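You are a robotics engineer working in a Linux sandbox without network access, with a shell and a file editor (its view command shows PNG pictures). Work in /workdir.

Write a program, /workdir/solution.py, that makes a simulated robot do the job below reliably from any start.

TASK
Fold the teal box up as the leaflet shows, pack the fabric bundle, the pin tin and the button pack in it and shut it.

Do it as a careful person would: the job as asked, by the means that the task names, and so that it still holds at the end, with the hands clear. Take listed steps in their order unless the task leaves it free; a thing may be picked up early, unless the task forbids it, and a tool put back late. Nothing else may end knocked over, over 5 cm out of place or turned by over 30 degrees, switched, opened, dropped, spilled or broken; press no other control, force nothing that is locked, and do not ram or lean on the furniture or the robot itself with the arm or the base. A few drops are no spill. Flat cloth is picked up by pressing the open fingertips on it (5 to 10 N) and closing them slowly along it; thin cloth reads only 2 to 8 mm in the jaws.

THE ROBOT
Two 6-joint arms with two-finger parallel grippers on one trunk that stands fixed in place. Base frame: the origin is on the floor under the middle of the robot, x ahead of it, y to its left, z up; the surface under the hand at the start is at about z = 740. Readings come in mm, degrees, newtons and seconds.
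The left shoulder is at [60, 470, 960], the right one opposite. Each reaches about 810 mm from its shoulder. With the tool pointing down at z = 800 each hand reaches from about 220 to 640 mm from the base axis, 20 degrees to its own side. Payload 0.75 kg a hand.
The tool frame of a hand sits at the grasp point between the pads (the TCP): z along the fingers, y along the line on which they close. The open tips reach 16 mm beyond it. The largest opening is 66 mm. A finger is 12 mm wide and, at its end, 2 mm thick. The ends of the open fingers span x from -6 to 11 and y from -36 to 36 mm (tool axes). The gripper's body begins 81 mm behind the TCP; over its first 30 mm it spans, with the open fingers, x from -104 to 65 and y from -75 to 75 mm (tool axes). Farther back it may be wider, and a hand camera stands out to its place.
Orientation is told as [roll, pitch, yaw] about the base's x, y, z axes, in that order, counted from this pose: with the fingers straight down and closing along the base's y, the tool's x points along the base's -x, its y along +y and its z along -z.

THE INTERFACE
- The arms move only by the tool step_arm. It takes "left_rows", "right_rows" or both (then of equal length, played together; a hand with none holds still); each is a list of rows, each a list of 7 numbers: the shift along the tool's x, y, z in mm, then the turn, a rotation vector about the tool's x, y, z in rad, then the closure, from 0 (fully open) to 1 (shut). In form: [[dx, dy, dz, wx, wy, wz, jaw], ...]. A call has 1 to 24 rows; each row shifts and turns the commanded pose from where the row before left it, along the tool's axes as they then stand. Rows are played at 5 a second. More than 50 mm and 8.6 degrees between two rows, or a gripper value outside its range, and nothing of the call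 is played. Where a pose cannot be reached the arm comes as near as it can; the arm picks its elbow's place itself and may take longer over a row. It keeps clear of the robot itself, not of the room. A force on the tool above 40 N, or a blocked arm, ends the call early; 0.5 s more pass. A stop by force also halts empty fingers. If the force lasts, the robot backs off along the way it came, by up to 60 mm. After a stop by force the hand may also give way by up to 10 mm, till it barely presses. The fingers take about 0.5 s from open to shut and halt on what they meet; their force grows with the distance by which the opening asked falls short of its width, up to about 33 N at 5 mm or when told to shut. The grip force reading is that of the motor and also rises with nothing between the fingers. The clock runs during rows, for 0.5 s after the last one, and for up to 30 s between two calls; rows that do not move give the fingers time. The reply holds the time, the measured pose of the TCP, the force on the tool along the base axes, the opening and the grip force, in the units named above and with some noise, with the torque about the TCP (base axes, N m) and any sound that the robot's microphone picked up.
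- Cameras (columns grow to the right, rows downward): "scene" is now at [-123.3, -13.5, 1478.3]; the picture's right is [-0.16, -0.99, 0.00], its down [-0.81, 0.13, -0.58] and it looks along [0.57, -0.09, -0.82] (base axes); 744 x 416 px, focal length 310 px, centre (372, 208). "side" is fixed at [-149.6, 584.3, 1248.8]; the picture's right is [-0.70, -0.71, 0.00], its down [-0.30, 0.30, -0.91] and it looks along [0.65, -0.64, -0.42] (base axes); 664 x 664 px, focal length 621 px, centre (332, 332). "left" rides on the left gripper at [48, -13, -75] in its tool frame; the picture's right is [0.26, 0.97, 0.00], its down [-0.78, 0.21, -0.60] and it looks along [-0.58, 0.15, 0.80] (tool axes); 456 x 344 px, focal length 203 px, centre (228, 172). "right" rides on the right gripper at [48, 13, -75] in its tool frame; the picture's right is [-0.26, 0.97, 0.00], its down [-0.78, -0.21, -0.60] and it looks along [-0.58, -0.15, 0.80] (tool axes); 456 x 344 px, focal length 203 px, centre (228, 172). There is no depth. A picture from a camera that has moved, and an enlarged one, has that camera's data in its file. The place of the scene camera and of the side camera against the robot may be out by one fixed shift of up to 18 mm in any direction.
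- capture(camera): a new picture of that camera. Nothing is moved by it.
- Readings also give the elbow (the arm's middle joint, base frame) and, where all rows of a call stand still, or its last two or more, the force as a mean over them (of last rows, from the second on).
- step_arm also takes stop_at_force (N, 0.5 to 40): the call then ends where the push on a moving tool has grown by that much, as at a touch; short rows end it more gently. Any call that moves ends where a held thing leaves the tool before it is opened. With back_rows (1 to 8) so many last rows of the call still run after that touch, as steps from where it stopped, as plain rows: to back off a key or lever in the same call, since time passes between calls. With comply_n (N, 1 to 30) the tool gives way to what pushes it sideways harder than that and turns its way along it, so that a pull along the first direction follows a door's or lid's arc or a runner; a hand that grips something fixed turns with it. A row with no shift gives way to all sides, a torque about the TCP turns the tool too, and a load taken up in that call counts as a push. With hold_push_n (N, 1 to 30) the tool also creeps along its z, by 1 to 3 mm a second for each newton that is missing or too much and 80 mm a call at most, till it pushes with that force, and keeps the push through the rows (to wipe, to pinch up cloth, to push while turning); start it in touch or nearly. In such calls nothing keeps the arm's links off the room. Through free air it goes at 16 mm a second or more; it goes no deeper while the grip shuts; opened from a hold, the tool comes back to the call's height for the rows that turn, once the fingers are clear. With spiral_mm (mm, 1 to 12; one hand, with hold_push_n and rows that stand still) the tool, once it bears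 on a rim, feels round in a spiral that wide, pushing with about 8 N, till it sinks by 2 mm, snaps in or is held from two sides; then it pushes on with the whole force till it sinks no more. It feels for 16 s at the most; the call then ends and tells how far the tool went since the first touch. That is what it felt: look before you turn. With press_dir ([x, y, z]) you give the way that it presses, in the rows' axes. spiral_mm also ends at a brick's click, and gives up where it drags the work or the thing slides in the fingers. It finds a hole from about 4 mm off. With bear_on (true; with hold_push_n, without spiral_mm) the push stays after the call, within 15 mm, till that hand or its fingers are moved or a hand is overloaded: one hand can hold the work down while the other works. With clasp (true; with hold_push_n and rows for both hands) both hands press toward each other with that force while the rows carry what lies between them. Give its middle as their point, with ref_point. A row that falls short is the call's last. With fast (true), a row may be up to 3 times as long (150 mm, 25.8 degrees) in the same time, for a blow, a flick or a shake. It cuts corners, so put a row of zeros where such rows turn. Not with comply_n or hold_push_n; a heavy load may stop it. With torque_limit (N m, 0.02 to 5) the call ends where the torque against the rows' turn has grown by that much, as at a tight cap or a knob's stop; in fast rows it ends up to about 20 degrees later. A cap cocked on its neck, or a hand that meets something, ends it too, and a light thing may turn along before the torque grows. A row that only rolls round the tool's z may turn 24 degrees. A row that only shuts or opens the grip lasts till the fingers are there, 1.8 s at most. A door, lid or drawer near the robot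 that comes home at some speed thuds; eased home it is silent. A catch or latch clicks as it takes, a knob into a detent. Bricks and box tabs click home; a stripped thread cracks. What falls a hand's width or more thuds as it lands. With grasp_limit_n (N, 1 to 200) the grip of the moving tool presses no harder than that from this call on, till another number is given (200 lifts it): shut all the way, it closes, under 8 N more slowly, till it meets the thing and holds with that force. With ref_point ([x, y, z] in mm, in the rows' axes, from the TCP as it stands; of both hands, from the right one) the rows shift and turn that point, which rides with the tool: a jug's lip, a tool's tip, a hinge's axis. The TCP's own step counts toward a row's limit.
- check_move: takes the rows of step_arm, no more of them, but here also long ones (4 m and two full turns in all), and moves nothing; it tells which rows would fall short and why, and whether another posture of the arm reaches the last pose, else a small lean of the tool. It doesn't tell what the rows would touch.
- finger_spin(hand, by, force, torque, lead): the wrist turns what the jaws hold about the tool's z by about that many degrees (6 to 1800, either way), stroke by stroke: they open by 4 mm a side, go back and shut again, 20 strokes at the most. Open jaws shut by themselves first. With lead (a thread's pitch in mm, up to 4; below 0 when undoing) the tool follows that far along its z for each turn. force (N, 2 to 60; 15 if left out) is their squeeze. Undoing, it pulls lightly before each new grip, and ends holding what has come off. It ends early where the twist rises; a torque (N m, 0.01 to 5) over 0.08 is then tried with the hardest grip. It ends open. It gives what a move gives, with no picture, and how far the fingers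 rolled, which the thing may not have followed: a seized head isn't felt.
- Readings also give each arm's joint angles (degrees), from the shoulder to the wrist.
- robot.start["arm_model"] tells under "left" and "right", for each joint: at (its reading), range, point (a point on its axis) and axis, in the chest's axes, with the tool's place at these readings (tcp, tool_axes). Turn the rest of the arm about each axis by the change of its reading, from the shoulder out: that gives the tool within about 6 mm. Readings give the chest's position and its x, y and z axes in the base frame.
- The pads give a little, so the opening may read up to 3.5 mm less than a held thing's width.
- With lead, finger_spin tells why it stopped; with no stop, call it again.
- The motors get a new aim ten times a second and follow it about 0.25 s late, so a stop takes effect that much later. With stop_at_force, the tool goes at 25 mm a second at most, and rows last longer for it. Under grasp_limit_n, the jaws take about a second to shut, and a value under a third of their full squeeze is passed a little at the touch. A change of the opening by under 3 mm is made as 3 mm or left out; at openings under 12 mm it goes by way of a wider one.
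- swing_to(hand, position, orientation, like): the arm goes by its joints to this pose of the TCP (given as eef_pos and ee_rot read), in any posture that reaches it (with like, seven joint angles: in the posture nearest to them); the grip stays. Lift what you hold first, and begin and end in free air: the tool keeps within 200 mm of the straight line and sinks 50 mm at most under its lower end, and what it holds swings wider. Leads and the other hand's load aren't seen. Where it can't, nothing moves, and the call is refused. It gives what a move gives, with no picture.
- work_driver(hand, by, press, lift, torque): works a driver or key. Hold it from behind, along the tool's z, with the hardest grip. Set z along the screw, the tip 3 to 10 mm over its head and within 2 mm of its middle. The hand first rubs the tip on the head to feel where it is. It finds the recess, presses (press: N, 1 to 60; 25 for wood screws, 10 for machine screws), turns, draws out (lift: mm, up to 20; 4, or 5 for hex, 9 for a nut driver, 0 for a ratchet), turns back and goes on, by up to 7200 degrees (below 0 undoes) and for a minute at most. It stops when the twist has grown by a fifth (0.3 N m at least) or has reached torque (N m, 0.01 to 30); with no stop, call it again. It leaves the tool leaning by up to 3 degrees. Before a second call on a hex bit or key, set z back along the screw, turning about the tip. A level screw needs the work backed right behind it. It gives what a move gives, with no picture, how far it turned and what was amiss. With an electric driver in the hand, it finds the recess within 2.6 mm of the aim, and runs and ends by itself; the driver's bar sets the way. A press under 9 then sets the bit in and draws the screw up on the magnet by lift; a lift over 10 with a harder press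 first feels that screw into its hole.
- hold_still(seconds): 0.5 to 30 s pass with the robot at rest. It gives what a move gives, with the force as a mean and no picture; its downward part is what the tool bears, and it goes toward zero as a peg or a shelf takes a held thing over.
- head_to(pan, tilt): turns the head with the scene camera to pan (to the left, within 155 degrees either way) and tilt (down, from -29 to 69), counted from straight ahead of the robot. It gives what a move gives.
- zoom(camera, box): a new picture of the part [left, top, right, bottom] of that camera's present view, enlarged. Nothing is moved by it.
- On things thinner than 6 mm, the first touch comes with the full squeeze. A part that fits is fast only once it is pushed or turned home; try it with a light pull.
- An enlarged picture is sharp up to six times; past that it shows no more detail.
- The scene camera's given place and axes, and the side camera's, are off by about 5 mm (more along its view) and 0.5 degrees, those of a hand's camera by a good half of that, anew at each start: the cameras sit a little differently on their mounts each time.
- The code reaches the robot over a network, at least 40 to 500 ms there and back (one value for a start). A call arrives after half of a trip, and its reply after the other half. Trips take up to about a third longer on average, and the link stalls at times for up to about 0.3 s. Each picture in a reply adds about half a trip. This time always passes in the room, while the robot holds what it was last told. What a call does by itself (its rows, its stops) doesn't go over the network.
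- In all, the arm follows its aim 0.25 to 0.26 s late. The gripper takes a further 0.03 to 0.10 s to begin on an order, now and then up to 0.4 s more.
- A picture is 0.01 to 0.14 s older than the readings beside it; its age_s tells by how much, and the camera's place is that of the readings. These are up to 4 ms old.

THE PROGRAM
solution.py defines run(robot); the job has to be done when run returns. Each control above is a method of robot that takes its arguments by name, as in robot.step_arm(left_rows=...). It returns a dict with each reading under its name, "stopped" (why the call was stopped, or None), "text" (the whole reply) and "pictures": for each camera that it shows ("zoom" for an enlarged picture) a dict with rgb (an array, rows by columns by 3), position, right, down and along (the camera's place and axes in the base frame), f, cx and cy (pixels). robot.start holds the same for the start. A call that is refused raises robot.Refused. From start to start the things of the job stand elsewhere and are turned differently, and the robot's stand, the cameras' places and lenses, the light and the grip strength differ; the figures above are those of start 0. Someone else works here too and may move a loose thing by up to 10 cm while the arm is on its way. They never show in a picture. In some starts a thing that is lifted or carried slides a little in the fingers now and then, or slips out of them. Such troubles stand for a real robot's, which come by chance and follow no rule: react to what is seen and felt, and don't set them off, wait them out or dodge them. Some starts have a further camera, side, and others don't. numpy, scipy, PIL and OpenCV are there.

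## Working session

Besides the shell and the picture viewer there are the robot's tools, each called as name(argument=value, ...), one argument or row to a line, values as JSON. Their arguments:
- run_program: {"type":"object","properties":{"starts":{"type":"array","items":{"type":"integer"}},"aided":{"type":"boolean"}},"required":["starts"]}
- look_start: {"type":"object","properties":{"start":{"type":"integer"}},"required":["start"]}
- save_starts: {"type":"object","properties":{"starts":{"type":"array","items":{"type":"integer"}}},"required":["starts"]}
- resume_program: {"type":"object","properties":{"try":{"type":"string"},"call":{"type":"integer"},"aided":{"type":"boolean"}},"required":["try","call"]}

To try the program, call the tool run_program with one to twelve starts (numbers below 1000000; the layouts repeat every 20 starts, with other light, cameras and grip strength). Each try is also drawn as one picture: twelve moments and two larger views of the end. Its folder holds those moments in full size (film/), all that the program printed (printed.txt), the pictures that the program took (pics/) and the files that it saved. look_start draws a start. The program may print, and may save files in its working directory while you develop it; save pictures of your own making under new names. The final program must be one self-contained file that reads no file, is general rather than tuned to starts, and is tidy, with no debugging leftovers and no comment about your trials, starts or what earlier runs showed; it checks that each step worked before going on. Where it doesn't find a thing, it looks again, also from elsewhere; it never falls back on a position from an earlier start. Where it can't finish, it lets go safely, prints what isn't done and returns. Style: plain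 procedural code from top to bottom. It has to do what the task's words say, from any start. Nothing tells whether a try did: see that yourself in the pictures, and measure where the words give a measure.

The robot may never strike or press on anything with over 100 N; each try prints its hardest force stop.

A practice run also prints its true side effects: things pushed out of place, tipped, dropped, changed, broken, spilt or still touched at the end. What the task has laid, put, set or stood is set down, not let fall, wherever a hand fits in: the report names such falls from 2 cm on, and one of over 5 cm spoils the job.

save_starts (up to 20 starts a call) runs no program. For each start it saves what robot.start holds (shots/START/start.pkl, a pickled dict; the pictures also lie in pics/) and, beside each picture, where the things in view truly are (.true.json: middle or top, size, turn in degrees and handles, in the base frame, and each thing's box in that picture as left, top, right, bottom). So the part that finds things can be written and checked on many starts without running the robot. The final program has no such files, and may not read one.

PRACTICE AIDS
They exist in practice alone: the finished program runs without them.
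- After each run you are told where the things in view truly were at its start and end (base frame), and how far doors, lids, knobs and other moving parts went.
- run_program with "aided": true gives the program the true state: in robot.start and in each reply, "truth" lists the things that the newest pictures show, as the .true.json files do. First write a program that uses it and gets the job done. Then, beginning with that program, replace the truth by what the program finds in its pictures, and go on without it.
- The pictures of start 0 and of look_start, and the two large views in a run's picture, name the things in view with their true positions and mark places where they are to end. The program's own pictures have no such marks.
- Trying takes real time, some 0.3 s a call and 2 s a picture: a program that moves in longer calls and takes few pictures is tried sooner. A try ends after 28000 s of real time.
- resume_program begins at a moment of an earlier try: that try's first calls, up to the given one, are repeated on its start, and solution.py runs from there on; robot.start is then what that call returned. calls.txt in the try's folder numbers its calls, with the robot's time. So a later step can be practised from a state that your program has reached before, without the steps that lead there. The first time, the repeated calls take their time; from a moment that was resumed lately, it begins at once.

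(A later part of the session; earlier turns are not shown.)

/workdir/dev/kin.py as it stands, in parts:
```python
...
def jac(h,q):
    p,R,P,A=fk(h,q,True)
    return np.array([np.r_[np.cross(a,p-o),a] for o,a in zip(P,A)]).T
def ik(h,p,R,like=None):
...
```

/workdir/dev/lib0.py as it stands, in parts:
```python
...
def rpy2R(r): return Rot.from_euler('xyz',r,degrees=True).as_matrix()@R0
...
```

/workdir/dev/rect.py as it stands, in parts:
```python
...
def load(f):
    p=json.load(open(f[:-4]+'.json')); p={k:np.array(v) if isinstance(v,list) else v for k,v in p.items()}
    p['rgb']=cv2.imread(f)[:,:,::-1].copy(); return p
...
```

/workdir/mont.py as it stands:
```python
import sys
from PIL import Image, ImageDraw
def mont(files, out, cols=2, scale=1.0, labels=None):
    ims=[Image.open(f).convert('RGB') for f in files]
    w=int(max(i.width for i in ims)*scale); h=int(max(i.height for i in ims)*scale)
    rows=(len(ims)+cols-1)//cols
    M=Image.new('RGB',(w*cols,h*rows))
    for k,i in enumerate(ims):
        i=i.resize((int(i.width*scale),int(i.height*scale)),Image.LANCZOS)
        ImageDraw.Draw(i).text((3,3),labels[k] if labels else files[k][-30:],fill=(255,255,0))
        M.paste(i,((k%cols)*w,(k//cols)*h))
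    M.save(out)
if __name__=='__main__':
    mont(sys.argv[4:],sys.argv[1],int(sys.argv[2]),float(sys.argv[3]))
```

```bash
cd /workdir; cat > dev/base.py <<'E'
import numpy as np
import cv2
from scipy import ndimage
from scipy.optimize import least_squares
from scipy.spatial.transform import Rotation

HANDS = ("left", "right")
TABLE = 740.0
DOWN = np.diag([-1.0, 1.0, -1.0])

robot = None
state = {}


class Trouble(Exception):
    pass


# ---------------------------------------------------------------- small geometry

def turn(v):
    return cv2.Rodrigues(np.asarray(v, float))[0]


def turn_of(R):
    return Rotation.from_matrix(R).as_rotvec()


def rx(a):
    c, s = np.cos(a), np.sin(a)
    return np.array([[1, 0, 0], [0, c, -s], [0, s, c]])


def ry(a):
    c, s = np.cos(a), np.sin(a)
    return np.array([[c, 0, s], [0, 1, 0], [-s, 0, c]])


def rz(a):
    c, s = np.cos(a), np.sin(a)
    return np.array([[c, -s, 0], [s, c, 0], [0, 0, 1]])


def unit(v):
    v = np.asarray(v, float)
    return v / np.linalg.norm(v)


def wrap(a):
    return (a + np.pi) % (2 * np.pi) - np.pi


def sind(a):
    return np.sin(np.radians(a))


def cosd(a):
    return np.cos(np.radians(a))


# ---------------------------------------------------------------- arm model

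SHOULDER = {"left": np.array([60.0, 470.0, 960.0]), "right": np.array([60.0, -470.0, 960.0])}
UPPER_ARM = np.array([59.55, 0.0, 300.0])
FOREARM = 300.0
HAND = 199.7
FLANGE = np.array([[0, 0, 1.0], [0, 1, 0], [-1, 0, 0]])
TIP = np.array([3.0, 0.0, 16.0])
OPENING = 66.0
LIMITS = np.radians([[-175, -104, 2, -175, -105, -175], [175, 70, 178, 175, 126, 175]])


def chain(hand, q):
    """Elbow, wrist, TCP and tool axes for the joint angles q."""
    upper = rz(q[0]) @ ry(q[1])
    elbow = SHOULDER[hand] + upper @ UPPER_ARM
    fore = upper @ ry(q[2] - np.pi / 2)
    wrist = elbow + FOREARM * fore[:, 0]
    R = fore @ rx(q[3]) @ ry(q[4]) @ rx(q[5]) @ FLANGE
    return elbow, wrist, wrist + HAND * R[:, 2], R


def joints_for(hand, p, R, like):
    """Joint angles of a TCP pose, in the wrist posture nearest to `like`; None if out of reach."""
    w = p - HAND * R[:, 2] - SHOULDER[hand]
    out = np.hypot(w[0], w[1])
    d = np.hypot(out, w[2])
    a = np.linalg.norm(UPPER_ARM)
    if d > a + FOREARM - 0.01:
        return None
    q0 = np.arctan2(w[1], w[0])
    rise = np.arctan2(w[2], out)
    q1 = np.pi / 2 - rise - np.arccos((a * a + d * d - FOREARM ** 2) / (2 * a * d)) - np.arctan2(UPPER_ARM[0], UPPER_ARM[2])
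    dip = np.arccos((FOREARM ** 2 + d * d - a * a) / (2 * FOREARM * d)) - rise
    M = (rz(q0) @ ry(dip)).T @ R @ FLANGE.T
    wrist = np.array([np.arctan2(M[1, 0], -M[2, 0]), np.arccos(np.clip(M[0, 0], -1, 1)), np.arctan2(M[0, 1], M[0, 2])])
    both = [like[3:] + wrap(w - like[3:]) for w in (wrist, wrist * [1, -1, 1] + [np.pi, 0, np.pi])]
    return np.r_[q0, q1, dip - q1 + np.pi / 2, min(both, key=lambda w: np.abs(w - like[3:]).sum())]


def read_pose(hand, reply):
    R = Rotation.from_euler("xyz", reply[hand + "_ee_rot"], degrees=True).as_matrix() @ DOWN
    return np.array(reply[hand + "_eef_pos"], float), R


def read_joints(hand, reply):
    mirror = [-1, 1, 1, 1, 1, 1] if hand == "left" else [1, 1, 1, 1, 1, 1]
    told = np.radians(np.array(reply[hand + "_joint angles"])[[0, 1, 3, 4, 5, 6]]) * mirror
    if hand == "left":
        told[[3, 5]] *= -1
    q = joints_for(hand, *read_pose(hand, reply), told)
    return told if q is None or abs(told[4]) < 0.1 else q


def tip_pose(hand, q):
    """Where the point between the fingertips truly is at the read joint angles q."""
    arm = state[hand]
    _, _, p, R = chain(hand, q + arm["offset"])
    return p + arm["shift"] + R @ TIP, R


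def tip_joints(hand, p, R, like):
    arm = state[hand]
    q = joints_for(hand, p - arm["shift"] - R @ TIP, R, like + arm["offset"])
    return None if q is None else q - arm["offset"]


def tip(hand):
    return tip_pose(hand, state[hand]["q"])


def joint_load(hand, q):
    """Share of its usual gravity load that each joint bears; friction grows with it."""
    elbow, wrist, p, _ = chain(hand, q)
    out = np.array([np.cos(q[0]), np.sin(q[0]), 0])
    e, w, g = ((x - SHOULDER[hand]) @ out for x in (elbow, wrist, (wrist + p) / 2))
    shoulder = (0.85 * e + 0.45 * w + 0.9 * g) / 815
    bend = (0.45 * (w - e) + 0.9 * (g - e)) / 365
    return np.array([1, 0.25 + 0.75 * shoulder, 0.25 + 0.75 * bend, 1, 1, 1])


# ---------------------------------------------------------------- moving

def begin(the_robot):
    global robot
    robot = the_robot
    state["reply"] = robot.start
    for hand in HANDS:
        q = read_joints(hand, robot.start)
        state[hand] = dict(q=q, goal=q, aim=read_pose(hand, robot.start), way=np.zeros(6), trim=np.zeros(6), gap=OPENING,
                           lag=np.radians([[0.18, 0.8, 0.55, 0.0, 0.48, 0.3], [-0.18, -1.3, -0.85, -0.5, -0.48, 0.0]]),
                           offset=np.zeros(6), shift=np.zeros(3), mount=np.zeros(6))


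def note(reply):
    state["reply"] = reply
    for hand in HANDS:
        state[hand]["q"] = read_joints(hand, reply)


def joint_lead(hand, q, way):
    """How far the aim must lead each joint to overcome its friction."""
    lag = state[hand]["lag"]
    return (lag.mean(0) + way * (lag[0] - lag[1]) / 2) * joint_load(hand, q)


def row_to(hand, q, gap):
    """The row that takes the aim to where the joints come to stand at q."""
    arm = state[hand]
    way = np.clip(arm["way"] + (q - arm["goal"]) / np.radians([0.1, 0.15, 0.25, 0.3, 0.3, 0.3]), -1, 1)
    arm["trim"] = arm["trim"] * np.clip(1 - np.abs(way - arm["way"]), 0, 1) * np.exp(-np.abs(q - arm["goal"]) / 0.2)
    arm["way"], arm["goal"], arm["gap"] = way, q, gap
    _, _, p, R = chain(hand, q + joint_lead(hand, q, way) + arm["trim"])
    p0, R0 = arm["aim"]
    arm["aim"] = (p, R)
    return np.r_[R0.T @ (p - p0), turn_of(R0.T @ R), np.clip(1 - gap / OPENING, 0, 1)]


def split_row(row, n):
    step = turn(row[3:6] / n)
    rows, shift = [], row[:3] / n
    for _ in range(n):
        rows.append([float(x) for x in np.r_[shift, row[3:6] / n, row[6]]])
        shift = step.T @ shift
    return rows


def play(tracks, **options):
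    """Plays lists of (joint angles, finger gap), of equal length for both hands."""
    rows = {hand: [] for hand in tracks}
    for points in zip(*tracks.values()):
        long = [row_to(hand, *point) for hand, point in zip(tracks, points)]
        n = max(1 + int(max(np.linalg.norm(r[:3]) / 49, np.linalg.norm(r[3:6]) / 0.148)) for r in long)
        for hand, row in zip(tracks, long):
            rows[hand] += split_row(row, n)
    count = len(next(iter(rows.values())))
    for k in range(0, count, 24):
        note(robot.step_arm(**{hand + "_rows": rows[hand][k:k + 24] for hand in rows}, **options))
        if state["reply"]["stopped"]:
            return state["reply"]["stopped"]
    return None


def goal(hand):
    return (*tip_pose(hand, state[hand]["goal"]), state[hand]["gap"])


def lay_out(paths, speed):
    """Joint tracks along straight lines through the stations (tip point, tool axes, finger gap)."""
    last = {hand: goal(hand) for hand in paths}
    q = {hand: state[hand]["goal"] for hand in paths}
    tracks = {hand: [] for hand in paths}
    for k in range(max(map(len, paths.values()))):
        ends = {hand: path[min(k, len(path) - 1)] for hand, path in paths.items()}
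        twist = {hand: turn_of(last[hand][1].T @ ends[hand][1]) for hand in paths}
        n = max(1 + int(max(np.linalg.norm(ends[h][0] - last[h][0]) / speed, np.linalg.norm(twist[h]) / 0.12)) for h in paths)
        for hand in paths:
            (p0, R0, g0), (p1, _, g1) = last[hand], ends[hand]
            for s in np.arange(1, n + 1) / n:
                q[hand] = tip_joints(hand, p0 + s * (p1 - p0), R0 @ turn(s * twist[hand]), q[hand])
                if q[hand] is None or (q[hand] < LIMITS[0]).any() or (q[hand] > LIMITS[1]).any():
                    raise Trouble(f"the {hand} hand can't reach {np.round(p1)}")
                tracks[hand].append((q[hand], g0 + s * (g1 - g0)))
        last = ends
    return tracks


def learn_friction(hand):
    arm = state[hand]
    aim = joints_for(hand, *arm["aim"], arm["q"])
    if aim is None:
        return
    seen = (aim - arm["q"]) / joint_load(hand, arm["q"])
    for j in range(6):
        if abs(arm["way"][j]) == 1:
            side = int(arm["way"][j] < 0)
            arm["lag"][side, j] += 0.3 * np.clip(seen[j] - arm["lag"][side, j], -0.012, 0.012)


def settle(hands, within=1.0, tries=4):
    """Corrects the aim in free air until the fingertips stand where they should."""
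    for _ in range(tries):
        tracks = {}
        for hand in hands:
            arm = state[hand]
            if np.linalg.norm(tip(hand)[0] - goal(hand)[0]) <= within:
                continue
            miss = arm["goal"] - arm["q"]
            acts = np.abs(miss) > np.radians([0.04, 0.04, 0.06, 0.12, 0.12, 0.5])
            same = miss * arm["way"] > 0
            before = joint_lead(hand, arm["goal"], arm["way"])
            arm["way"] = np.where(acts, np.sign(miss), arm["way"])
            change = joint_lead(hand, arm["goal"], arm["way"]) - before
            arm["trim"] = np.where(acts, np.where(same, arm["trim"] + miss - change, -0.12 * change), arm["trim"])
            tracks[hand] = [(arm["goal"], arm["gap"])] * 2
        if not tracks:
            return
        play(tracks)


def move(speed=35, within=None, **paths):
    options = {k: paths.pop(k) for k in list(paths) if k not in HANDS}
    paths = {hand: path if isinstance(path, list) else [path] for hand, path in paths.items()}
    tracks = lay_out(paths, speed)
    if within:
        for track in tracks.values():
            track.append(track[-1])
    stopped = play(tracks, **options)
    if stopped:
        raise Trouble(stopped)
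    if within:
        for hand in paths:
            learn_friction(hand)
        settle(list(paths), within)


def axes(along, across):
    """Tool axes with the fingers along `along` and closing as nearly as can be along `across`."""
    z = unit(along)
    y = unit(np.asarray(across, float) - z * (z @ across))
    return np.array([np.cross(y, z), y, z]).T

E
cat > dev/dbg.py <<'E'
import pickle
np.set_printoptions(precision=1, suppress=True, linewidth=200)
CAL={13:{'right':([-0.82,0.11,0.07,3.3,3.66,-0.91],[14.62,-2.97,2.17],[-4.2,-1.8,0,0,0,0]),'left':([-0.22,0.08,-0.1,1.75,1.08,1.04],[0.87,-2.68,-1.63],[0.9,-2.3,-1.5,0,0,0])}}
def setcal(n):
    for h,(o,s,m) in CAL[n].items(): state[h].update(offset=np.radians(o),shift=np.array(s,float),mount=np.array(m,float))
def dproj(pic,P):
    d=np.array(P,float)-pic['position']; z=d@pic['along']
    return np.stack([pic['cx']+pic['f']*(d@pic['right'])/z,pic['cy']+pic['f']*(d@pic['down'])/z],-1)
TRUE={}
def snap(tag,P=None,half=130,cam='scene',names=None):
    P=state['box'][0] if P is None else P
    if cam in HANDS: r=robot.capture(camera=cam)
    else:
        if cam not in state.setdefault('dcam',{}):
            state['dcam'][cam]=robot.start['pictures'][cam] if cam in robot.start.get('pictures',{}) else robot.capture(camera=cam)['pictures'][cam]
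        pic=state['dcam'][cam]; u,v=dproj(pic,P); H,W=pic['rgb'].shape[:2]
        s=half*pic['f']/np.linalg.norm(np.array(P)-pic['position'])
        r=robot.zoom(camera=cam,box=[int(max(0,u-s*W/H)),int(max(0,v-s)),int(min(W,u+s*W/H)),int(min(H,v+s))])
    out=[]
    for t in r.get('truth',[]):
        TRUE[t['name']]=t
        if t['name']=='teal box': out.insert(0,f"box {t['centre']} y{t['yaw']} t{t['tilt']}")
        elif 'now' in t and abs(t['now'])>1: out.append(''.join(w[0] for w in t['name'].split()[2:]).upper()+f"={t['now']:.0f}")
    print(f"[{NC[0]}] {tag}:",*out)
    return r
def truebox():
    t=TRUE['teal box']; state['box']=(np.array([*t['centre'][:2],740.]),rz(np.radians(t['yaw'])))
def show(tag,*hs):
    c,B=state.get('box',(np.zeros(3),np.eye(3)))
    for h in hs or HANDS:
        p,R=tip(h); g=goal(h)
        print(f"[{NC[0]}] {tag} {h[0]} p={B.T@(p-c)} err={B.T@(p-g[0])} q={np.degrees(state[h]['q']).round(0)} F={B.T@np.array(state['reply'][h+'_wrist_force'])} w={state['reply'][h+'_width']}", *[l for l in state['reply']['text'].split('\n') if 'sound' in l or 'click' in l or 'heard' in l])
NC=[0]
class Counting:
    def __init__(s,r): s.r=r; s.start=r.start; s.Refused=r.Refused
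    def __getattr__(s,k):
        f=getattr(s.r,k)
        def g(**kw):
            o=f(**kw); NC[0]+=1; return o
        return g
def checkpoint():
    pickle.dump({k:v for k,v in state.items() if k not in('dcam',) and not k.startswith('_')},open(f'ck{NC[0]}.pkl','wb')); print('CHECKPOINT',NC[0])
def W(*p): return state['box'][0]+state['box'][1]@np.array(p,float)
def Dv(*p): return state['box'][1]@np.array(p,float)
E
cat > dev/e3.py <<'E'
def run(r):
    begin(Counting(r)); setcal(13)
    state['box']=(np.array([395,-23,740.]),rz(np.radians(175)))
    for h in HANDS: print(h,np.degrees(state[h]['q']),r.start[h+'_joint angles'])
    v=unit(r.start['pictures']['side']['along']*[1,1,0]); n=np.cross([0,0,1],v)
    for R in (axes([0,0,-1],n),axes([0,0,-1],-v*-1)):
      for gap in (66,0):
        if R[1,1]<0: R=R@rz(np.pi)
        move(left=(np.array([350,200,1000.]),DOWN,66),right=(np.array([350,-150,1130.]),R,gap),within=1); show('sil','right')
        snap('sil',np.array([350,-150,1200.]),110,'side'); print('POSE',*tip('right'))
    move(right=(np.array([330,-150,900.]),DOWN,66),within=1); show('a','right')
    RL=axes(Dv(0,sind(25),-cosd(25)),Dv(-1,0,0)); 
    RL=RL if RL[1,1]>0 else RL@rz(np.pi)
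    move(left=(W(20,-60,30),RL,0),within=1); show('hold','left')
    move(left=(W(20,-60,-5),RL,0),speed=8); show('hold','left')
    t=25
    RR=axes(Dv(-sind(t),0,-cosd(t)),Dv(-1,0,0))
    def f(X,Y,Z,R=RR,gap=66): return (W(X,Y,Z)+R[:,1]*gap/2,R,gap)
    move(right=f(147,40,20),within=1); show('sc','right'); snap('above')
    move(right=f(147,40,-1),speed=5); show('sc','right'); snap('down',W(130,40,0),60,'side')
    move(right=f(129,40,-1),speed=4); show('sc','right'); snap('edge',W(130,40,0),60,'side')
    for a in (10,20,35,50,70,90):
        rad=47-a*0.12
        move(right=f(81.5+rad*cosd(a)+1.5*sind(a),40,rad*sind(a)),speed=4); show(f'a{a}','right'); snap(f'a{a}',W(130,40,0),90,'side')
    for a in (90,105,120,135,150):
        move(right=f(81.5+38*cosd(a)+1.5*sind(a),40,1.5+38*sind(a)-1.5*cosd(a)),speed=6); show(f'a{a}','right'); snap(f'over{a}')
        move(right=[f(81.5,40,40),f(125,40,25)] if a>90 else f(125,40,20),speed=10); snap(f'free{a}')
        if a<150: move(right=f(83,40,38),speed=10)
    robot.hold_still(seconds=20); snap('later')
E
cat dev/base.py dev/dbg.py dev/e3.py > solution.py
```

```text
(no output)
```

run_program(
  starts=[13],
  aided=true,
)

```text
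start 13: the program crashed; ended at 39 s after 26 calls; force stops 0; side effects: kit box is still touched; picture: runs/006_start13/film.png
truly, at the start (base frame, mm): teal box middle [395.0, -23.0, 741.0], turned 175.0 degrees; fabric bundle middle [391.0, 321.0, 749.0], turned -92.0 degrees; teal box inside top [394.0, -25.0, 743.0], turned 175.0 degrees; pin tin middle [488.0, 309.0, 749.0], turned 62.0 degrees; button pack middle [312.0, 246.0, 749.0], turned 36.0 degrees; teal box right side middle [288.0, -13.0, 741.0], turned to -0.0 degrees (shut 90.0, open 0.0); teal box back wall middle [385.0, -135.0, 741.0], turned to -0.0 degrees (shut 90.0, open 0.0); teal box right back ear middle [278.0, -125.0, 741.0], turned to 0.0 degrees (shut 90.0, open 0.0); teal box inner wall middle [410.0, 146.0, 741.0], turned to -0.0 degrees (shut 90.0, open 0.0); teal box front wall middle [405.0, 89.0, 741.0], turned to -0.0 degrees (shut 90.0, open 0.0); teal box left side middle [501.0, -32.0, 741.0], turned to -0.0 degrees (shut 90.0, open 0.0); teal box right front ear middle [298.0, 99.0, 741.0], turned to -0.0 degrees (shut 90.0, open 0.0); teal box wall top middle [407.0, 118.0, 741.0], turned to -0.0 degrees (shut 90.0, open 0.0); teal box left back ear middle [491.0, -144.0, 741.0], turned to 0.0 degrees (shut 90.0, open 0.0); teal box left front ear middle [511.0, 80.0, 741.0], turned to -0.0 degrees (shut 90.0, open 0.0); teal box lid middle [375.0, -241.0, 741.0], turned to 0.0 degrees (shut 90.0, open 0.0)
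truly, at the end (base frame, mm): teal box middle [398.0, -26.0, 741.0], turned 175.0 degrees; fabric bundle middle [391.0, 321.0, 749.0], turned -92.0 degrees; teal box inside top [398.0, -28.0, 743.0], turned 175.0 degrees; pin tin middle [488.0, 309.0, 749.0], turned 62.0 degrees; button pack middle [312.0, 246.0, 749.0], turned 36.0 degrees; teal box front wall middle [408.0, 85.0, 742.0], turned to 0.0 degrees (shut 90.0, open 0.0); teal box wall top middle [411.0, 114.0, 742.0], turned to -0.0 degrees (shut 90.0, open 0.0); teal box right front ear middle [302.0, 96.0, 742.0], turned to 0.0 degrees (shut 90.0, open 0.0); teal box inner wall middle [414.0, 143.0, 742.0], turned to -0.0 degrees (shut 90.0, open 0.0); teal box right side middle [291.0, -16.0, 742.0], turned to 0.0 degrees (shut 90.0, open 0.0); teal box left front ear middle [515.0, 76.0, 742.0], turned to 0.0 degrees (shut 90.0, open 0.0); teal box left side middle [505.0, -36.0, 742.0], turned to 0.0 degrees (shut 90.0, open 0.0); teal box right back ear middle [281.0, -128.0, 742.0], turned to 0.0 degrees (shut 90.0, open 0.0); teal box back wall middle [387.0, -138.0, 742.0], turned to 0.0 degrees (shut 90.0, open 0.0); teal box right lid wing middle [281.0, -239.0, 742.0], turned to 0.0 degrees (shut 90.0, open 0.0); teal box lid middle [377.0, -245.0, 742.0], turned to -0.0 degrees (shut 90.0, open 0.0)
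truly, parts that move: teal box right side turns from 90 (shut) to 0 (open) degrees: -0 at the start, -0 to -0 on the way, 0 at the end; teal box back wall turns from 90 (shut) to 0 (open) degrees: -0 at the start, -0 to -0 on the way, 0 at the end; teal box right back ear turns from 90 (shut) to 0 (open) degrees: 0 at the start, 0 to 0 on the way, 0 at the end; teal box inner wall turns from 90 (shut) to 0 (open) degrees: -0 at the start, -0 to -0 on the way, -0 at the end; teal box front wall turns from 90 (shut) to 0 (open) degrees: -0 at the start, -0 to -0 on the way, 0 at the end; teal box left side turns from 90 (shut) to 0 (open) degrees: -0 at the start, -0 to -0 on the way, 0 at the end; teal box right front ear turns from 90 (shut) to 0 (open) degrees: -0 at the start, -0 to -0 on the way, 0 at the end; teal box wall top turns from 90 (shut) to 0 (open) degrees: -0 at the start, -0 to -0 on the way, -0 at the end
left [-26.    5.8  90.4  -0.   84.5 -25.9] [26.0, 5.8, 0.0, 90.4, 0.0, 84.6, 25.9]
right [ 56.6  44.1  26.9  -0.1 109.7  56.6] [56.6, 44.3, 0.0, 26.6, 0.0, 109.9, 56.5]
[4] sil r p=[ 34.5 130.9 389.6] err=[ 0.7  0.5 -0.4] q=[ 50.  17.  51.  -3. 109. 119.] F=[-0.7 -3.3  5.5] w=66.0
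[5] sil: box [395.0, -23.0, 741.0] y175.0 t0
POSE [ 349.2 -150.4 1129.6] [[-0.4  0.9 -0. ]
 [ 0.9  0.4  0. ]
 [ 0.  -0.  -1. ]]
[10] sil r p=[ 33.5 131.4 390.7] err=[-0.2  0.9  0.7] q=[ 50.  17.  50.  -3. 109. 119.] F=[ 0.2  1.8 -0.7] w=0.0
[11] sil: box [395.0, -23.0, 741.0] y175.0 t0
POSE [ 350.1 -150.9 1130.7] [[-0.4  0.9 -0. ]
 [ 0.9  0.4  0. ]
 [ 0.  -0.  -1. ]]
[14] sil r p=[ 34.  130.5 389.6] err=[ 0.2  0.1 -0.4] q=[ 50.  18.  49.  -3. 109.  29.] F=[  8.7  13.7 -11.7] w=66.0
[15] sil: box [395.0, -23.0, 741.0] y175.0 t0
POSE [ 349.7 -150.1 1129.6] [[-0.9 -0.4  0. ]
 [-0.4  0.9 -0. ]
 [-0.  -0.  -1. ]]
[16] sil r p=[ 33.8 129.9 389.5] err=[ 0.1 -0.6 -0.5] q=[ 50.  18.  48.  -3. 109.  29.] F=[ 3.5  6.8 -6.6] w=0.0
[17] sil: box [395.0, -23.0, 741.0] y175.0 t0
POSE [ 350.  -149.4 1129.5] [[-0.9 -0.4  0. ]
 [-0.4  0.9 -0. ]
 [-0.  -0.  -1. ]]
[20] a r p=[ 53.9 131.9 160.7] err=[ 0.2 -0.3  0.7] q=[52. 16. 98. -3. 63. 52.] F=[-2.3 -3.  -4.5] w=66.0
[25] hold l p=[ 21.  -61.7  28.9] err=[ 1.  -1.7 -1.1] q=[ -45.   39.   90.  -33.   37. -109.] F=[10.5 -7.4  4. ] w=0.0
[26] hold l p=[ 15.8 -57.6   5.3] err=[-4.2  2.4 10.3] q=[ -45.   43.   89.  -36.   34. -106.] F=[11.7 -9.9 14.6] w=0.0
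Traceback (most recent call last):
  File "solution.py", line 345, in run
    move(right=f(147,40,20),within=1); show('sc','right'); snap('above')
    ~~~~^^^^^^^^^^^^^^^^^^^^^^^^^^^^^
  File "solution.py", line 264, in move
    tracks = lay_out(paths, speed)
  File "solution.py", line 222, in lay_out
    raise Trouble(f"the {hand} hand can't reach {np.round(p1)}")
<run_path>.Trouble: the right hand can't reach [275. -53. 774.]
```

```bash
cd /workdir; cat > dev/a5.py <<'E'
for f in ('lib0','kin'): exec(open(f'dev/{f}.py').read())
np.set_printoptions(precision=2)
for run in ['005_start13','005_start6']:
  L=pickle.load(open(f'runs/{run}/log.pkl','rb'))
  for h in ('right','left'):
   for mode in ('pinv','full','arm3'):
    A=[];b=[]
    for l in L:
        if l['tag']!=h: continue
        r=l['r']; q=ik(h,r[h+'_eef_pos'],rpy2R(r[h+'_ee_rot'])); qc=ik(h,*l['cmd'][h]); J=jac(h,q); J[:3]/=1000
        if mode=='pinv': M=np.linalg.pinv(J[:3].T)
        elif mode=='full': M=np.linalg.inv(J.T)[:3]
        else: M=np.c_[np.linalg.inv(J[:3,:3].T),np.zeros((3,3))]
        A.append(np.c_[-M*(qc-q),M]); b.append(r[h+'_wrist_force'])
    A=np.concatenate(A); b=np.concatenate(b); x=np.linalg.lstsq(A,b,rcond=None)[0]
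    print(run,h,mode,x,(b-A@x).std().round(2),b.std().round(2))
E
python3 dev/a5.py; cd runs/006_start13; python3 ../../mont.py ../../pics/m.png 2 1.2 pics/*zoom.png
```

```text
005_start13 right pinv [ 94.35  60.33 487.23  -7.23 149.29   0.    -0.35   1.71  -3.15   0.02   3.15   0.  ] 2.89 6.88
005_start13 right full [ 59.88 105.   102.35  16.99 -42.68 -12.94  -0.2    0.82   0.15  -0.24   0.36   0.12] 2.34 6.88
005_start13 right arm3 [ 50.2   48.83 203.43  -0.    -0.     0.    -0.1    0.33  -0.38   0.     0.     0.  ] 3.38 6.88
005_start13 left pinv [ 67.12  90.04 546.46 406.06 378.4   -0.    -0.23   0.79  -2.    -2.61   2.19  -0.  ] 5.98 10.23
005_start13 left full [ 36.28 156.76  17.53  38.84 -83.7  -25.71  -0.15  -2.25  -0.53  -0.45  -0.64   0.02] 4.42 10.23
005_start13 left arm3 [ 48.35 121.77  89.84  -0.     0.     0.     0.18  -0.61   0.68   0.     0.     0.  ] 6.81 10.23
005_start6 right pinv [  4.67  47.97 448.77  28.24  63.24  -0.    -0.52   1.16  -1.17  -0.1    2.44  -0.  ] 3.08 6.95
005_start6 right full [ 20.09 109.58 102.18  32.61 -25.83  -0.17  -0.83  -0.11   0.02   0.3   -0.01   0.76] 2.31 6.95
005_start6 right arm3 [ -0.2   39.83 212.57   0.     0.     0.    -0.22   0.11   0.28   0.     0.     0.  ] 3.35 6.95
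005_start6 left pinv [ 69.72  50.42 449.16 182.94  94.18   0.     0.94   1.04  -1.7   -3.88   2.3   -0.  ] 5.18 10.05
005_start6 left full [ 52.75 126.32  36.65 -17.47  -1.1    2.79  -0.35  -1.13  -0.34   0.18  -0.59   0.28] 3.47 10.05
005_start6 left arm3 [ 40.57  57.67 175.55  -0.     0.     0.     0.14   0.45   0.51   0.     0.     0.  ] 5.24 10.05
```

View /workdir/pics/m.png

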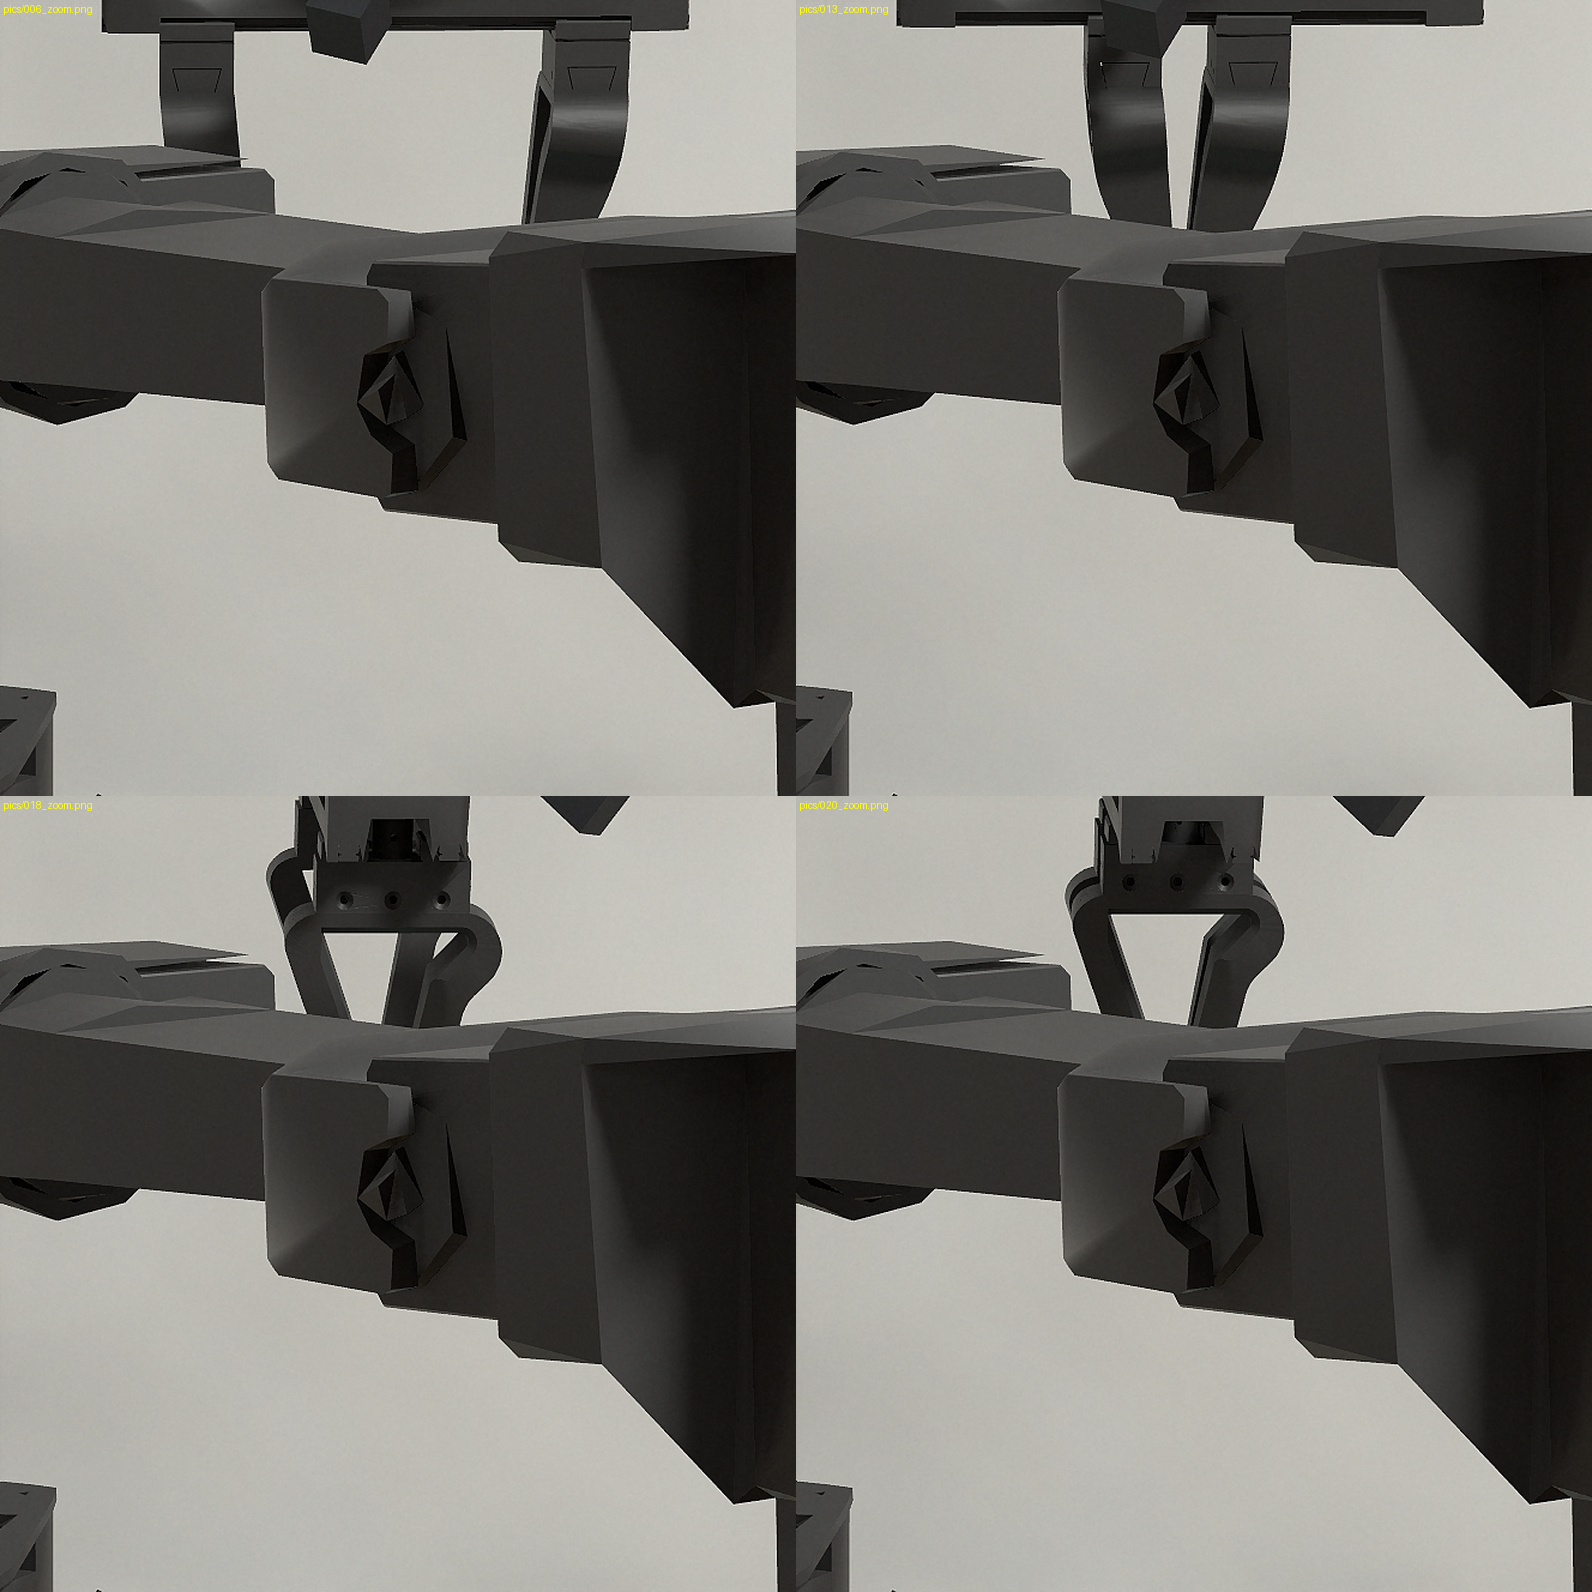

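```bash
cd /workdir; cat > dev/a5.py <<'E'
for f in ('lib0','kin'): exec(open(f'dev/{f}.py').read())
np.set_printoptions(precision=2)
for run in ['005_start13','005_start6']:
  L=pickle.load(open(f'runs/{run}/log.pkl','rb'))
  for h in ('right','left'):
   best=[]
   for lam in (1e-4,1e-3,3e-3,1e-2):
    for wm in (1,0.5,0.3,0.2,0.1,0.05,0.02):
     for back in (0,0.1,0.2):
      A=[];b=[]
      for l in L:
        if l['tag']!=h: continue
        r=l['r']; q=ik(h,r[h+'_eef_pos'],rpy2R(r[h+'_ee_rot'])); qc=ik(h,*l['cmd'][h]); J=jac(h,q); J[:3]/=1000
        R=rpy2R(r[h+'_ee_rot']); J[:3]+=np.cross(J[3:].T,-back*R[:,2]).T
        J[3:]*=wm
        M=np.linalg.solve(J@J.T+lam*np.eye(6),J)[:3]
        A.append(np.c_[-M*(qc-q),M]); b.append(r[h+'_wrist_force'])
      A=np.concatenate(A); b=np.concatenate(b); x=np.linalg.lstsq(A,b,rcond=None)[0]
      best.append(((b-A@x).std().round(2),lam,wm,back,x))
   for t in sorted(best,key=lambda t:t[0])[:2]: print(run,h,*t)
E
python3 dev/a5.py
```

```text
005_start13 right 2.03 0.001 0.02 0.1 [ 47.55 110.34 235.16 -29.87 262.1   -1.37   0.33   1.9   -0.75   0.01   3.49  -1.52]
005_start13 right 2.11 0.003 0.05 0.1 [ 44.42 122.88 208.1  -34.57 244.72 -59.62   0.88   1.92  -0.    -0.46   2.66  -2.  ]
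005_start13 left 4.04 0.001 0.02 0.1 [ 65.87 136.71 246.4  316.5  433.72 248.39  -0.62   0.91  -0.69   1.24   3.4    0.5 ]
005_start13 left 4.11 0.003 0.05 0.1 [ 68.99 157.5  205.77 118.42 477.94 133.13  -0.68   1.63   0.42   4.14   4.06  -0.41]
005_start6 right 2.19 0.003 0.05 0.2 [ 28.62 118.13 132.51 -28.3  -25.99  16.95  -0.56  -0.17   0.04   0.13  -0.18   1.41]
005_start6 right 2.19 0.003 0.02 0.2 [  28.27  118.53  131.08 -134.61 -120.94   51.72   -0.47   -0.21    0.     -1.95   -0.98    5.56]
005_start6 left 3.3 0.0001 0.02 0.1 [ 105.98  126.2    69.29 -329.6   121.28   12.17   -0.18    2.6     2.48    1.08    3.95    0.3 ]
005_start6 left 3.36 0.001 0.05 0.1 [ 109.82  124.08  101.95 -261.37  151.8    -9.79   -0.01    2.92    2.18    1.29    4.74   -0.06]
```

```bash
cd /workdir; python3 - <<'E'
s=open('dev/base.py').read()
s=s.replace('''def joints_for(hand''','''def push_lead(hand, q, force):
    """How far the aim must lead each joint for the fingertips to push with `force`."""
    elbow, wrist, p, R = chain(hand, q)
    p = p + R @ TIP
    across = rz(q[0])[:, 1]
    fore = unit(wrist - elbow)
    joints = [(SHOULDER[hand], [0, 0, 1]), (SHOULDER[hand], across), (elbow, across), (wrist, fore),
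              (wrist, turn(fore * q[3]) @ across), (wrist, R[:, 2])]
    return np.array([np.cross(p - at, force) @ axis for at, axis in joints]) / 1000 / STIFFNESS


def joints_for(hand''')
s=s.replace("OPENING = 66.0\n","OPENING = 66.0\nSTIFFNESS = np.array([43, 265, 227, 10.4, 37, 10.4])\n")
s=s.replace("trim=np.zeros(6), gap=OPENING,","trim=np.zeros(6), gap=OPENING, push=np.zeros(3),")
s=s.replace("def row_to(hand, q, gap):","def row_to(hand, q, gap, push):")
s=s.replace('''    arm["way"], arm["goal"], arm["gap"] = way, q, gap
    _, _, p, R = chain(hand, q + joint_lead(hand, q, way) + arm["trim"])''','''    arm.update(way=way, goal=q, gap=gap, push=push)
    _, _, p, R = chain(hand, q + joint_lead(hand, q, way) + push_lead(hand, q, push) + arm["trim"])''')
s=s.replace('''state[hand]["gap"])


def lay_out''','''state[hand]["gap"], state[hand]["push"])


def lay_out''')
s=s.replace('''        ends = {hand: path[min(k, len(path) - 1)] for hand, path in paths.items()}''','''        ends = {hand: (*path[min(k, len(path) - 1)], np.zeros(3))[:4] for hand, path in paths.items()}''')
s=s.replace('''        n = max(1 + int(max(np.linalg.norm(ends[h][0] - last[h][0]) / speed, np.linalg.norm(twist[h]) / 0.12)) for h in paths)''','''        n = max(1 + int(max(np.linalg.norm(ends[h][0] - last[h][0]) / speed, np.linalg.norm(twist[h]) / 0.12,
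                            np.linalg.norm(ends[h][3] - last[h][3]) / 4)) for h in paths)''')
s=s.replace("(p0, R0, g0), (p1, _, g1) = last[hand], ends[hand]","(p0, R0, g0, f0), (p1, _, g1, f1) = last[hand], ends[hand]")
s=s.replace("tracks[hand].append((q[hand], g0 + s * (g1 - g0)))","tracks[hand].append((q[hand], g0 + s * (g1 - g0), f0 + s * (f1 - f0)))")
s=s.replace('''[(arm["goal"], arm["gap"])] * 2''','''[(arm["goal"], arm["gap"], arm["push"])] * 2''')
open('dev/base.py','w').write(s)
E
cat > dev/e3.py <<'E'
def run(r):
    begin(Counting(r)); setcal(13)
    state['box']=(np.array([395,-23,740.]),rz(np.radians(175)))
    v=unit(r.start['pictures']['side']['along']*[1,1,0]); n=np.cross([0,0,1],v)
    for R in (axes([0,0,-1],n),axes([0,0,-1],-v*-1)):
      for gap in (66,0):
        if R[1,1]<0: R=R@rz(np.pi)
        move(left=(np.array([350,600,900.]),DOWN,66),right=(np.array([350,-150,1130.]),R,gap),within=1)
        snap('sil',np.array([350,-150,1200.]),110,'side'); pickle.dump(tip('right'),open(f'pose{NC[0]}.pkl','wb'))
    move(right=(np.array([330,-150,900.]),DOWN,66),left=(np.array([350,200,900.]),DOWN,66),within=1); show('a','right')
    RL=axes(Dv(0,sind(25),-cosd(25)),Dv(-1,0,0)); 
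    RL=RL if RL[1,1]>0 else RL@rz(np.pi)
    move(left=(W(0,-70,30),RL,0),within=1); show('hold','left')
    move(left=(W(0,-70,3),RL,0),speed=8); show('hold','left')
    move(left=(W(0,-70,3),RL,0,np.array([0,0,-12.])),speed=8); show('hold','left')
    t=25
    RR=axes(Dv(-sind(t),0,-cosd(t)),Dv(1,0,0))
    def f(X,Y,Z,F=(0,0,0),R=RR,gap=66): return (W(X,Y,Z)-R[:,1]*gap/2,R,gap,Dv(*F))
    move(right=f(147,50,20),within=1); show('sc','right'); snap('above'); checkpoint()
    move(right=f(147,50,0,(0,0,-3)),speed=5); show('sc','right'); snap('down',W(130,50,0),60,'side')
    move(right=f(132,50,0,(-4,0,-2)),speed=4); show('sc','right'); snap('edge',W(130,50,0),60,'side')
    for a in (10,20,35,50,70,90):
        rad=50-a*0.12
        move(right=f(81.5+rad*cosd(a)+1.5*sind(a),50,rad*sind(a),(-4*(a<40),0,0)),speed=4); show(f'a{a}','right'); snap(f'a{a}',W(130,50,0),90,'side')
    for a in (90,105,120,135,150):
        move(right=f(81.5+38*cosd(a)+1.5*sind(a),50,1.5+38*sind(a)-1.5*cosd(a)),speed=6); show(f'a{a}','right'); snap(f'over{a}')
        move(right=[f(81.5,50,40),f(125,50,25)] if a>90 else f(125,50,20),speed=10); snap(f'free{a}')
        if a<150: move(right=f(83,50,38),speed=10)
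    robot.hold_still(seconds=20); snap('later')
E
cat dev/base.py dev/dbg.py dev/e3.py > solution.py
```

```text
(no output)
```

run_program(
  starts=[13],
  aided=true,
)

```text
start 13: the program ran to its end; ended at 113 s after 70 calls; force stops 0; side effects: kit box is still touched; picture: runs/007_start13/film.png
truly, at the start (base frame, mm): teal box middle [395.0, -23.0, 741.0], turned 175.0 degrees; fabric bundle middle [391.0, 321.0, 749.0], turned -92.0 degrees; teal box inside top [394.0, -25.0, 743.0], turned 175.0 degrees; pin tin middle [488.0, 309.0, 749.0], turned 62.0 degrees; button pack middle [312.0, 246.0, 749.0], turned 36.0 degrees; teal box right side middle [288.0, -13.0, 741.0], turned to -0.0 degrees (shut 90.0, open 0.0); teal box back wall middle [385.0, -135.0, 741.0], turned to -0.0 degrees (shut 90.0, open 0.0); teal box right back ear middle [278.0, -125.0, 741.0], turned to 0.0 degrees (shut 90.0, open 0.0); teal box inner wall middle [410.0, 146.0, 741.0], turned to -0.0 degrees (shut 90.0, open 0.0); teal box front wall middle [405.0, 89.0, 741.0], turned to -0.0 degrees (shut 90.0, open 0.0); teal box left side middle [501.0, -32.0, 741.0], turned to -0.0 degrees (shut 90.0, open 0.0); teal box right front ear middle [298.0, 99.0, 741.0], turned to -0.0 degrees (shut 90.0, open 0.0); teal box wall top middle [407.0, 118.0, 741.0], turned to -0.0 degrees (shut 90.0, open 0.0); teal box left back ear middle [491.0, -144.0, 741.0], turned to 0.0 degrees (shut 90.0, open 0.0); teal box left front ear middle [511.0, 80.0, 741.0], turned to -0.0 degrees (shut 90.0, open 0.0); teal box lid middle [375.0, -241.0, 741.0], turned to 0.0 degrees (shut 90.0, open 0.0)
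truly, at the end (base frame, mm): teal box middle [395.0, -23.0, 741.0], turned 175.0 degrees; fabric bundle middle [391.0, 321.0, 749.0], turned -92.0 degrees; teal box inside top [395.0, -24.0, 743.0], turned 175.0 degrees; pin tin middle [488.0, 309.0, 749.0], turned 62.0 degrees; button pack middle [312.0, 246.0, 749.0], turned 36.0 degrees; teal box front wall middle [406.0, 89.0, 741.0], turned to 0.0 degrees (shut 90.0, open 0.0); teal box wall top middle [408.0, 118.0, 742.0], turned to -0.0 degrees (shut 90.0, open 0.0); teal box inner wall middle [411.0, 146.0, 742.0], turned to -0.0 degrees (shut 90.0, open 0.0); teal box left front ear middle [512.0, 79.0, 742.0], turned to 0.0 degrees (shut 90.0, open 0.0); teal box right front ear middle [299.0, 99.0, 742.0], turned to 0.0 degrees (shut 90.0, open 0.0); teal box left side middle [502.0, -33.0, 742.0], turned to 0.0 degrees (shut 90.0, open 0.0); teal box right side middle [289.0, -13.0, 742.0], turned to 0.0 degrees (shut 90.0, open 0.0); teal box back wall middle [385.0, -135.0, 741.0], turned to -0.0 degrees (shut 90.0, open 0.0); teal box right back ear middle [278.0, -124.0, 742.0], turned to -0.0 degrees (shut 90.0, open 0.0); teal box right lid wing middle [278.0, -236.0, 742.0], turned to 0.0 degrees (shut 90.0, open 0.0); teal box lid middle [375.0, -241.0, 741.0], turned to 0.0 degrees (shut 90.0, open 0.0)
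truly, parts that move: teal box right side turns from 90 (shut) to 0 (open) degrees: -0 at the start, -0 to -0 on the way, 0 at the end; teal box back wall turns from 90 (shut) to 0 (open) degrees: -0 at the start, -0 to -0 on the way, -0 at the end; teal box right back ear turns from 90 (shut) to 0 (open) degrees: 0 at the start, 0 to 0 on the way, -0 at the end; teal box inner wall turns from 90 (shut) to 0 (open) degrees: -0 at the start, -0 to -0 on the way, -0 at the end; teal box front wall turns from 90 (shut) to 0 (open) degrees: -0 at the start, -0 to -0 on the way, 0 at the end; teal box left side turns from 90 (shut) to 0 (open) degrees: -0 at the start, -0 to -0 on the way, 0 at the end; teal box right front ear turns from 90 (shut) to 0 (open) degrees: -0 at the start, -0 to -0 on the way, 0 at the end; teal box wall top turns from 90 (shut) to 0 (open) degrees: -0 at the start, -0 to -0 on the way, -0 at the end
.8] w=66.0
[28] above: box [395.0, -23.0, 741.0] y175.0 t0
CHECKPOINT 28
[29] sc r p=[109.   58.8  46.5] err=[-8.1  8.8 32.5] q=[ 74.  32.  99. -34.  46.  19.] F=[ 0.4 -3.6  3.1] w=66.0
[30] down: box [395.0, -23.0, 741.0] y175.0 t0
[31] sc r p=[ 28.4 127.3  34. ] err=[-73.7  77.3  20.1] q=[ 62.  31. 105. -39.  43.  20.] F=[ -4.2 -10.5  -6.1] w=66.0
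[32] edge: box [395.0, -23.0, 741.0] y175.0 t0
[33] a10 r p=[ 31.2 141.1  99.7] err=[-68.7  91.1  77.3] q=[ 61.  23. 104. -31.  53.  22.] F=[ 0.6  1.2 -7. ] w=66.0
[34] a10: box [395.0, -23.0, 741.0] y175.0 t0
[35] a20 r p=[ 28.  143.3 107.4] err=[-68.9  93.3  77.2] q=[ 60.  22. 103. -31.  55.  21.] F=[ 0.3  1.1 -7.4] w=66.0
[36] a20: box [395.0, -23.0, 741.0] y175.0 t0
[37] a35 r p=[ 22.1 148.1 116.6] err=[-67.9  98.1  76.4] q=[ 59.  21. 103. -30.  56.  19.] F=[ 0.1  0.1 -7.2] w=66.0
[38] a35: box [395.0, -23.0, 741.0] y175.0 t0
[39] a50 r p=[ 30.2 135.6 122.7] err=[-50.8  85.6  75.1] q=[ 60.  20. 101. -28.  56.  18.] F=[ 0.5  2.7 -7.1] w=66.0
[40] a50: box [395.0, -23.0, 741.0] y175.0 t0
[41] a70 r p=[ 19.4 141.1 127.1] err=[-47.8  91.1  74. ] q=[ 58.  20. 101. -28.  56.  16.] F=[ 0.7  1.2 -6.6] w=66.0
[42] a70: box [395.0, -23.0, 741.0] y175.0 t0
[43] a90 r p=[  9.4 145.2 124.1] err=[-43.6  95.2  70.9] q=[ 57.  20. 102. -28.  54.  14.] F=[-0.8 -3.1  4.7] w=66.0
[44] a90: box [395.0, -23.0, 741.0] y175.0 t0
[45] a90 r p=[  8.9 145.4 124.1] err=[-44.2  95.4  70.6] q=[ 57.  20. 101. -27.  55.  14.] F=[1.7 4.4 0.2] w=66.0
[46] over90: box [395.0, -23.0, 741.0] y175.0 t0
[48] free90: box [395.0, -23.0, 741.0] y175.0 t0
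[50] a105 r p=[  2.2 151.  122.1] err=[-41.  101.   69.6] q=[ 55.  20. 102. -28.  54.  14.] F=[1.2 0.9 2.4] w=66.0
[51] over105: box [395.0, -23.0, 741.0] y175.0 t0
[53] free105: box [395.0, -23.0, 741.0] y175.0 t0
[55] a120 r p=[ -4.6 155.9 114.2] err=[-38.5 105.9  65.1] q=[ 54.  21. 102. -27.  53.  12.] F=[4.6 7.1 1.3] w=66.0
[56] over120: box [395.0, -23.0, 741.0] y175.0 t0
[58] free120: box [395.0, -23.0, 741.0] y175.0 t0
[60] a135 r p=[-13.  156.9 110.2] err=[-38.8 106.9  66.8] q=[ 53.  21. 102. -28.  51.  12.] F=[0.9 1.2 3.6] w=66.0
[61] over135: box [395.0, -23.0, 741.0] y175.0 t0
[63] free135: box [395.0, -23.0, 741.0] y175.0 t0
[65] a150 r p=[-20.1 157.9 102.6] err=[-39.6 107.9  66.8] q=[ 52.  22. 102. -28.  49.  11.] F=[-1.1 -2.1  4.8] w=66.0
[66] over150: box [395.0, -23.0, 741.0] y175.0 t0
[68] free150: box [395.0, -23.0, 741.0] y175.0 t0
[70] later: box [395.0, -23.0, 741.0] y175.0 t0
```

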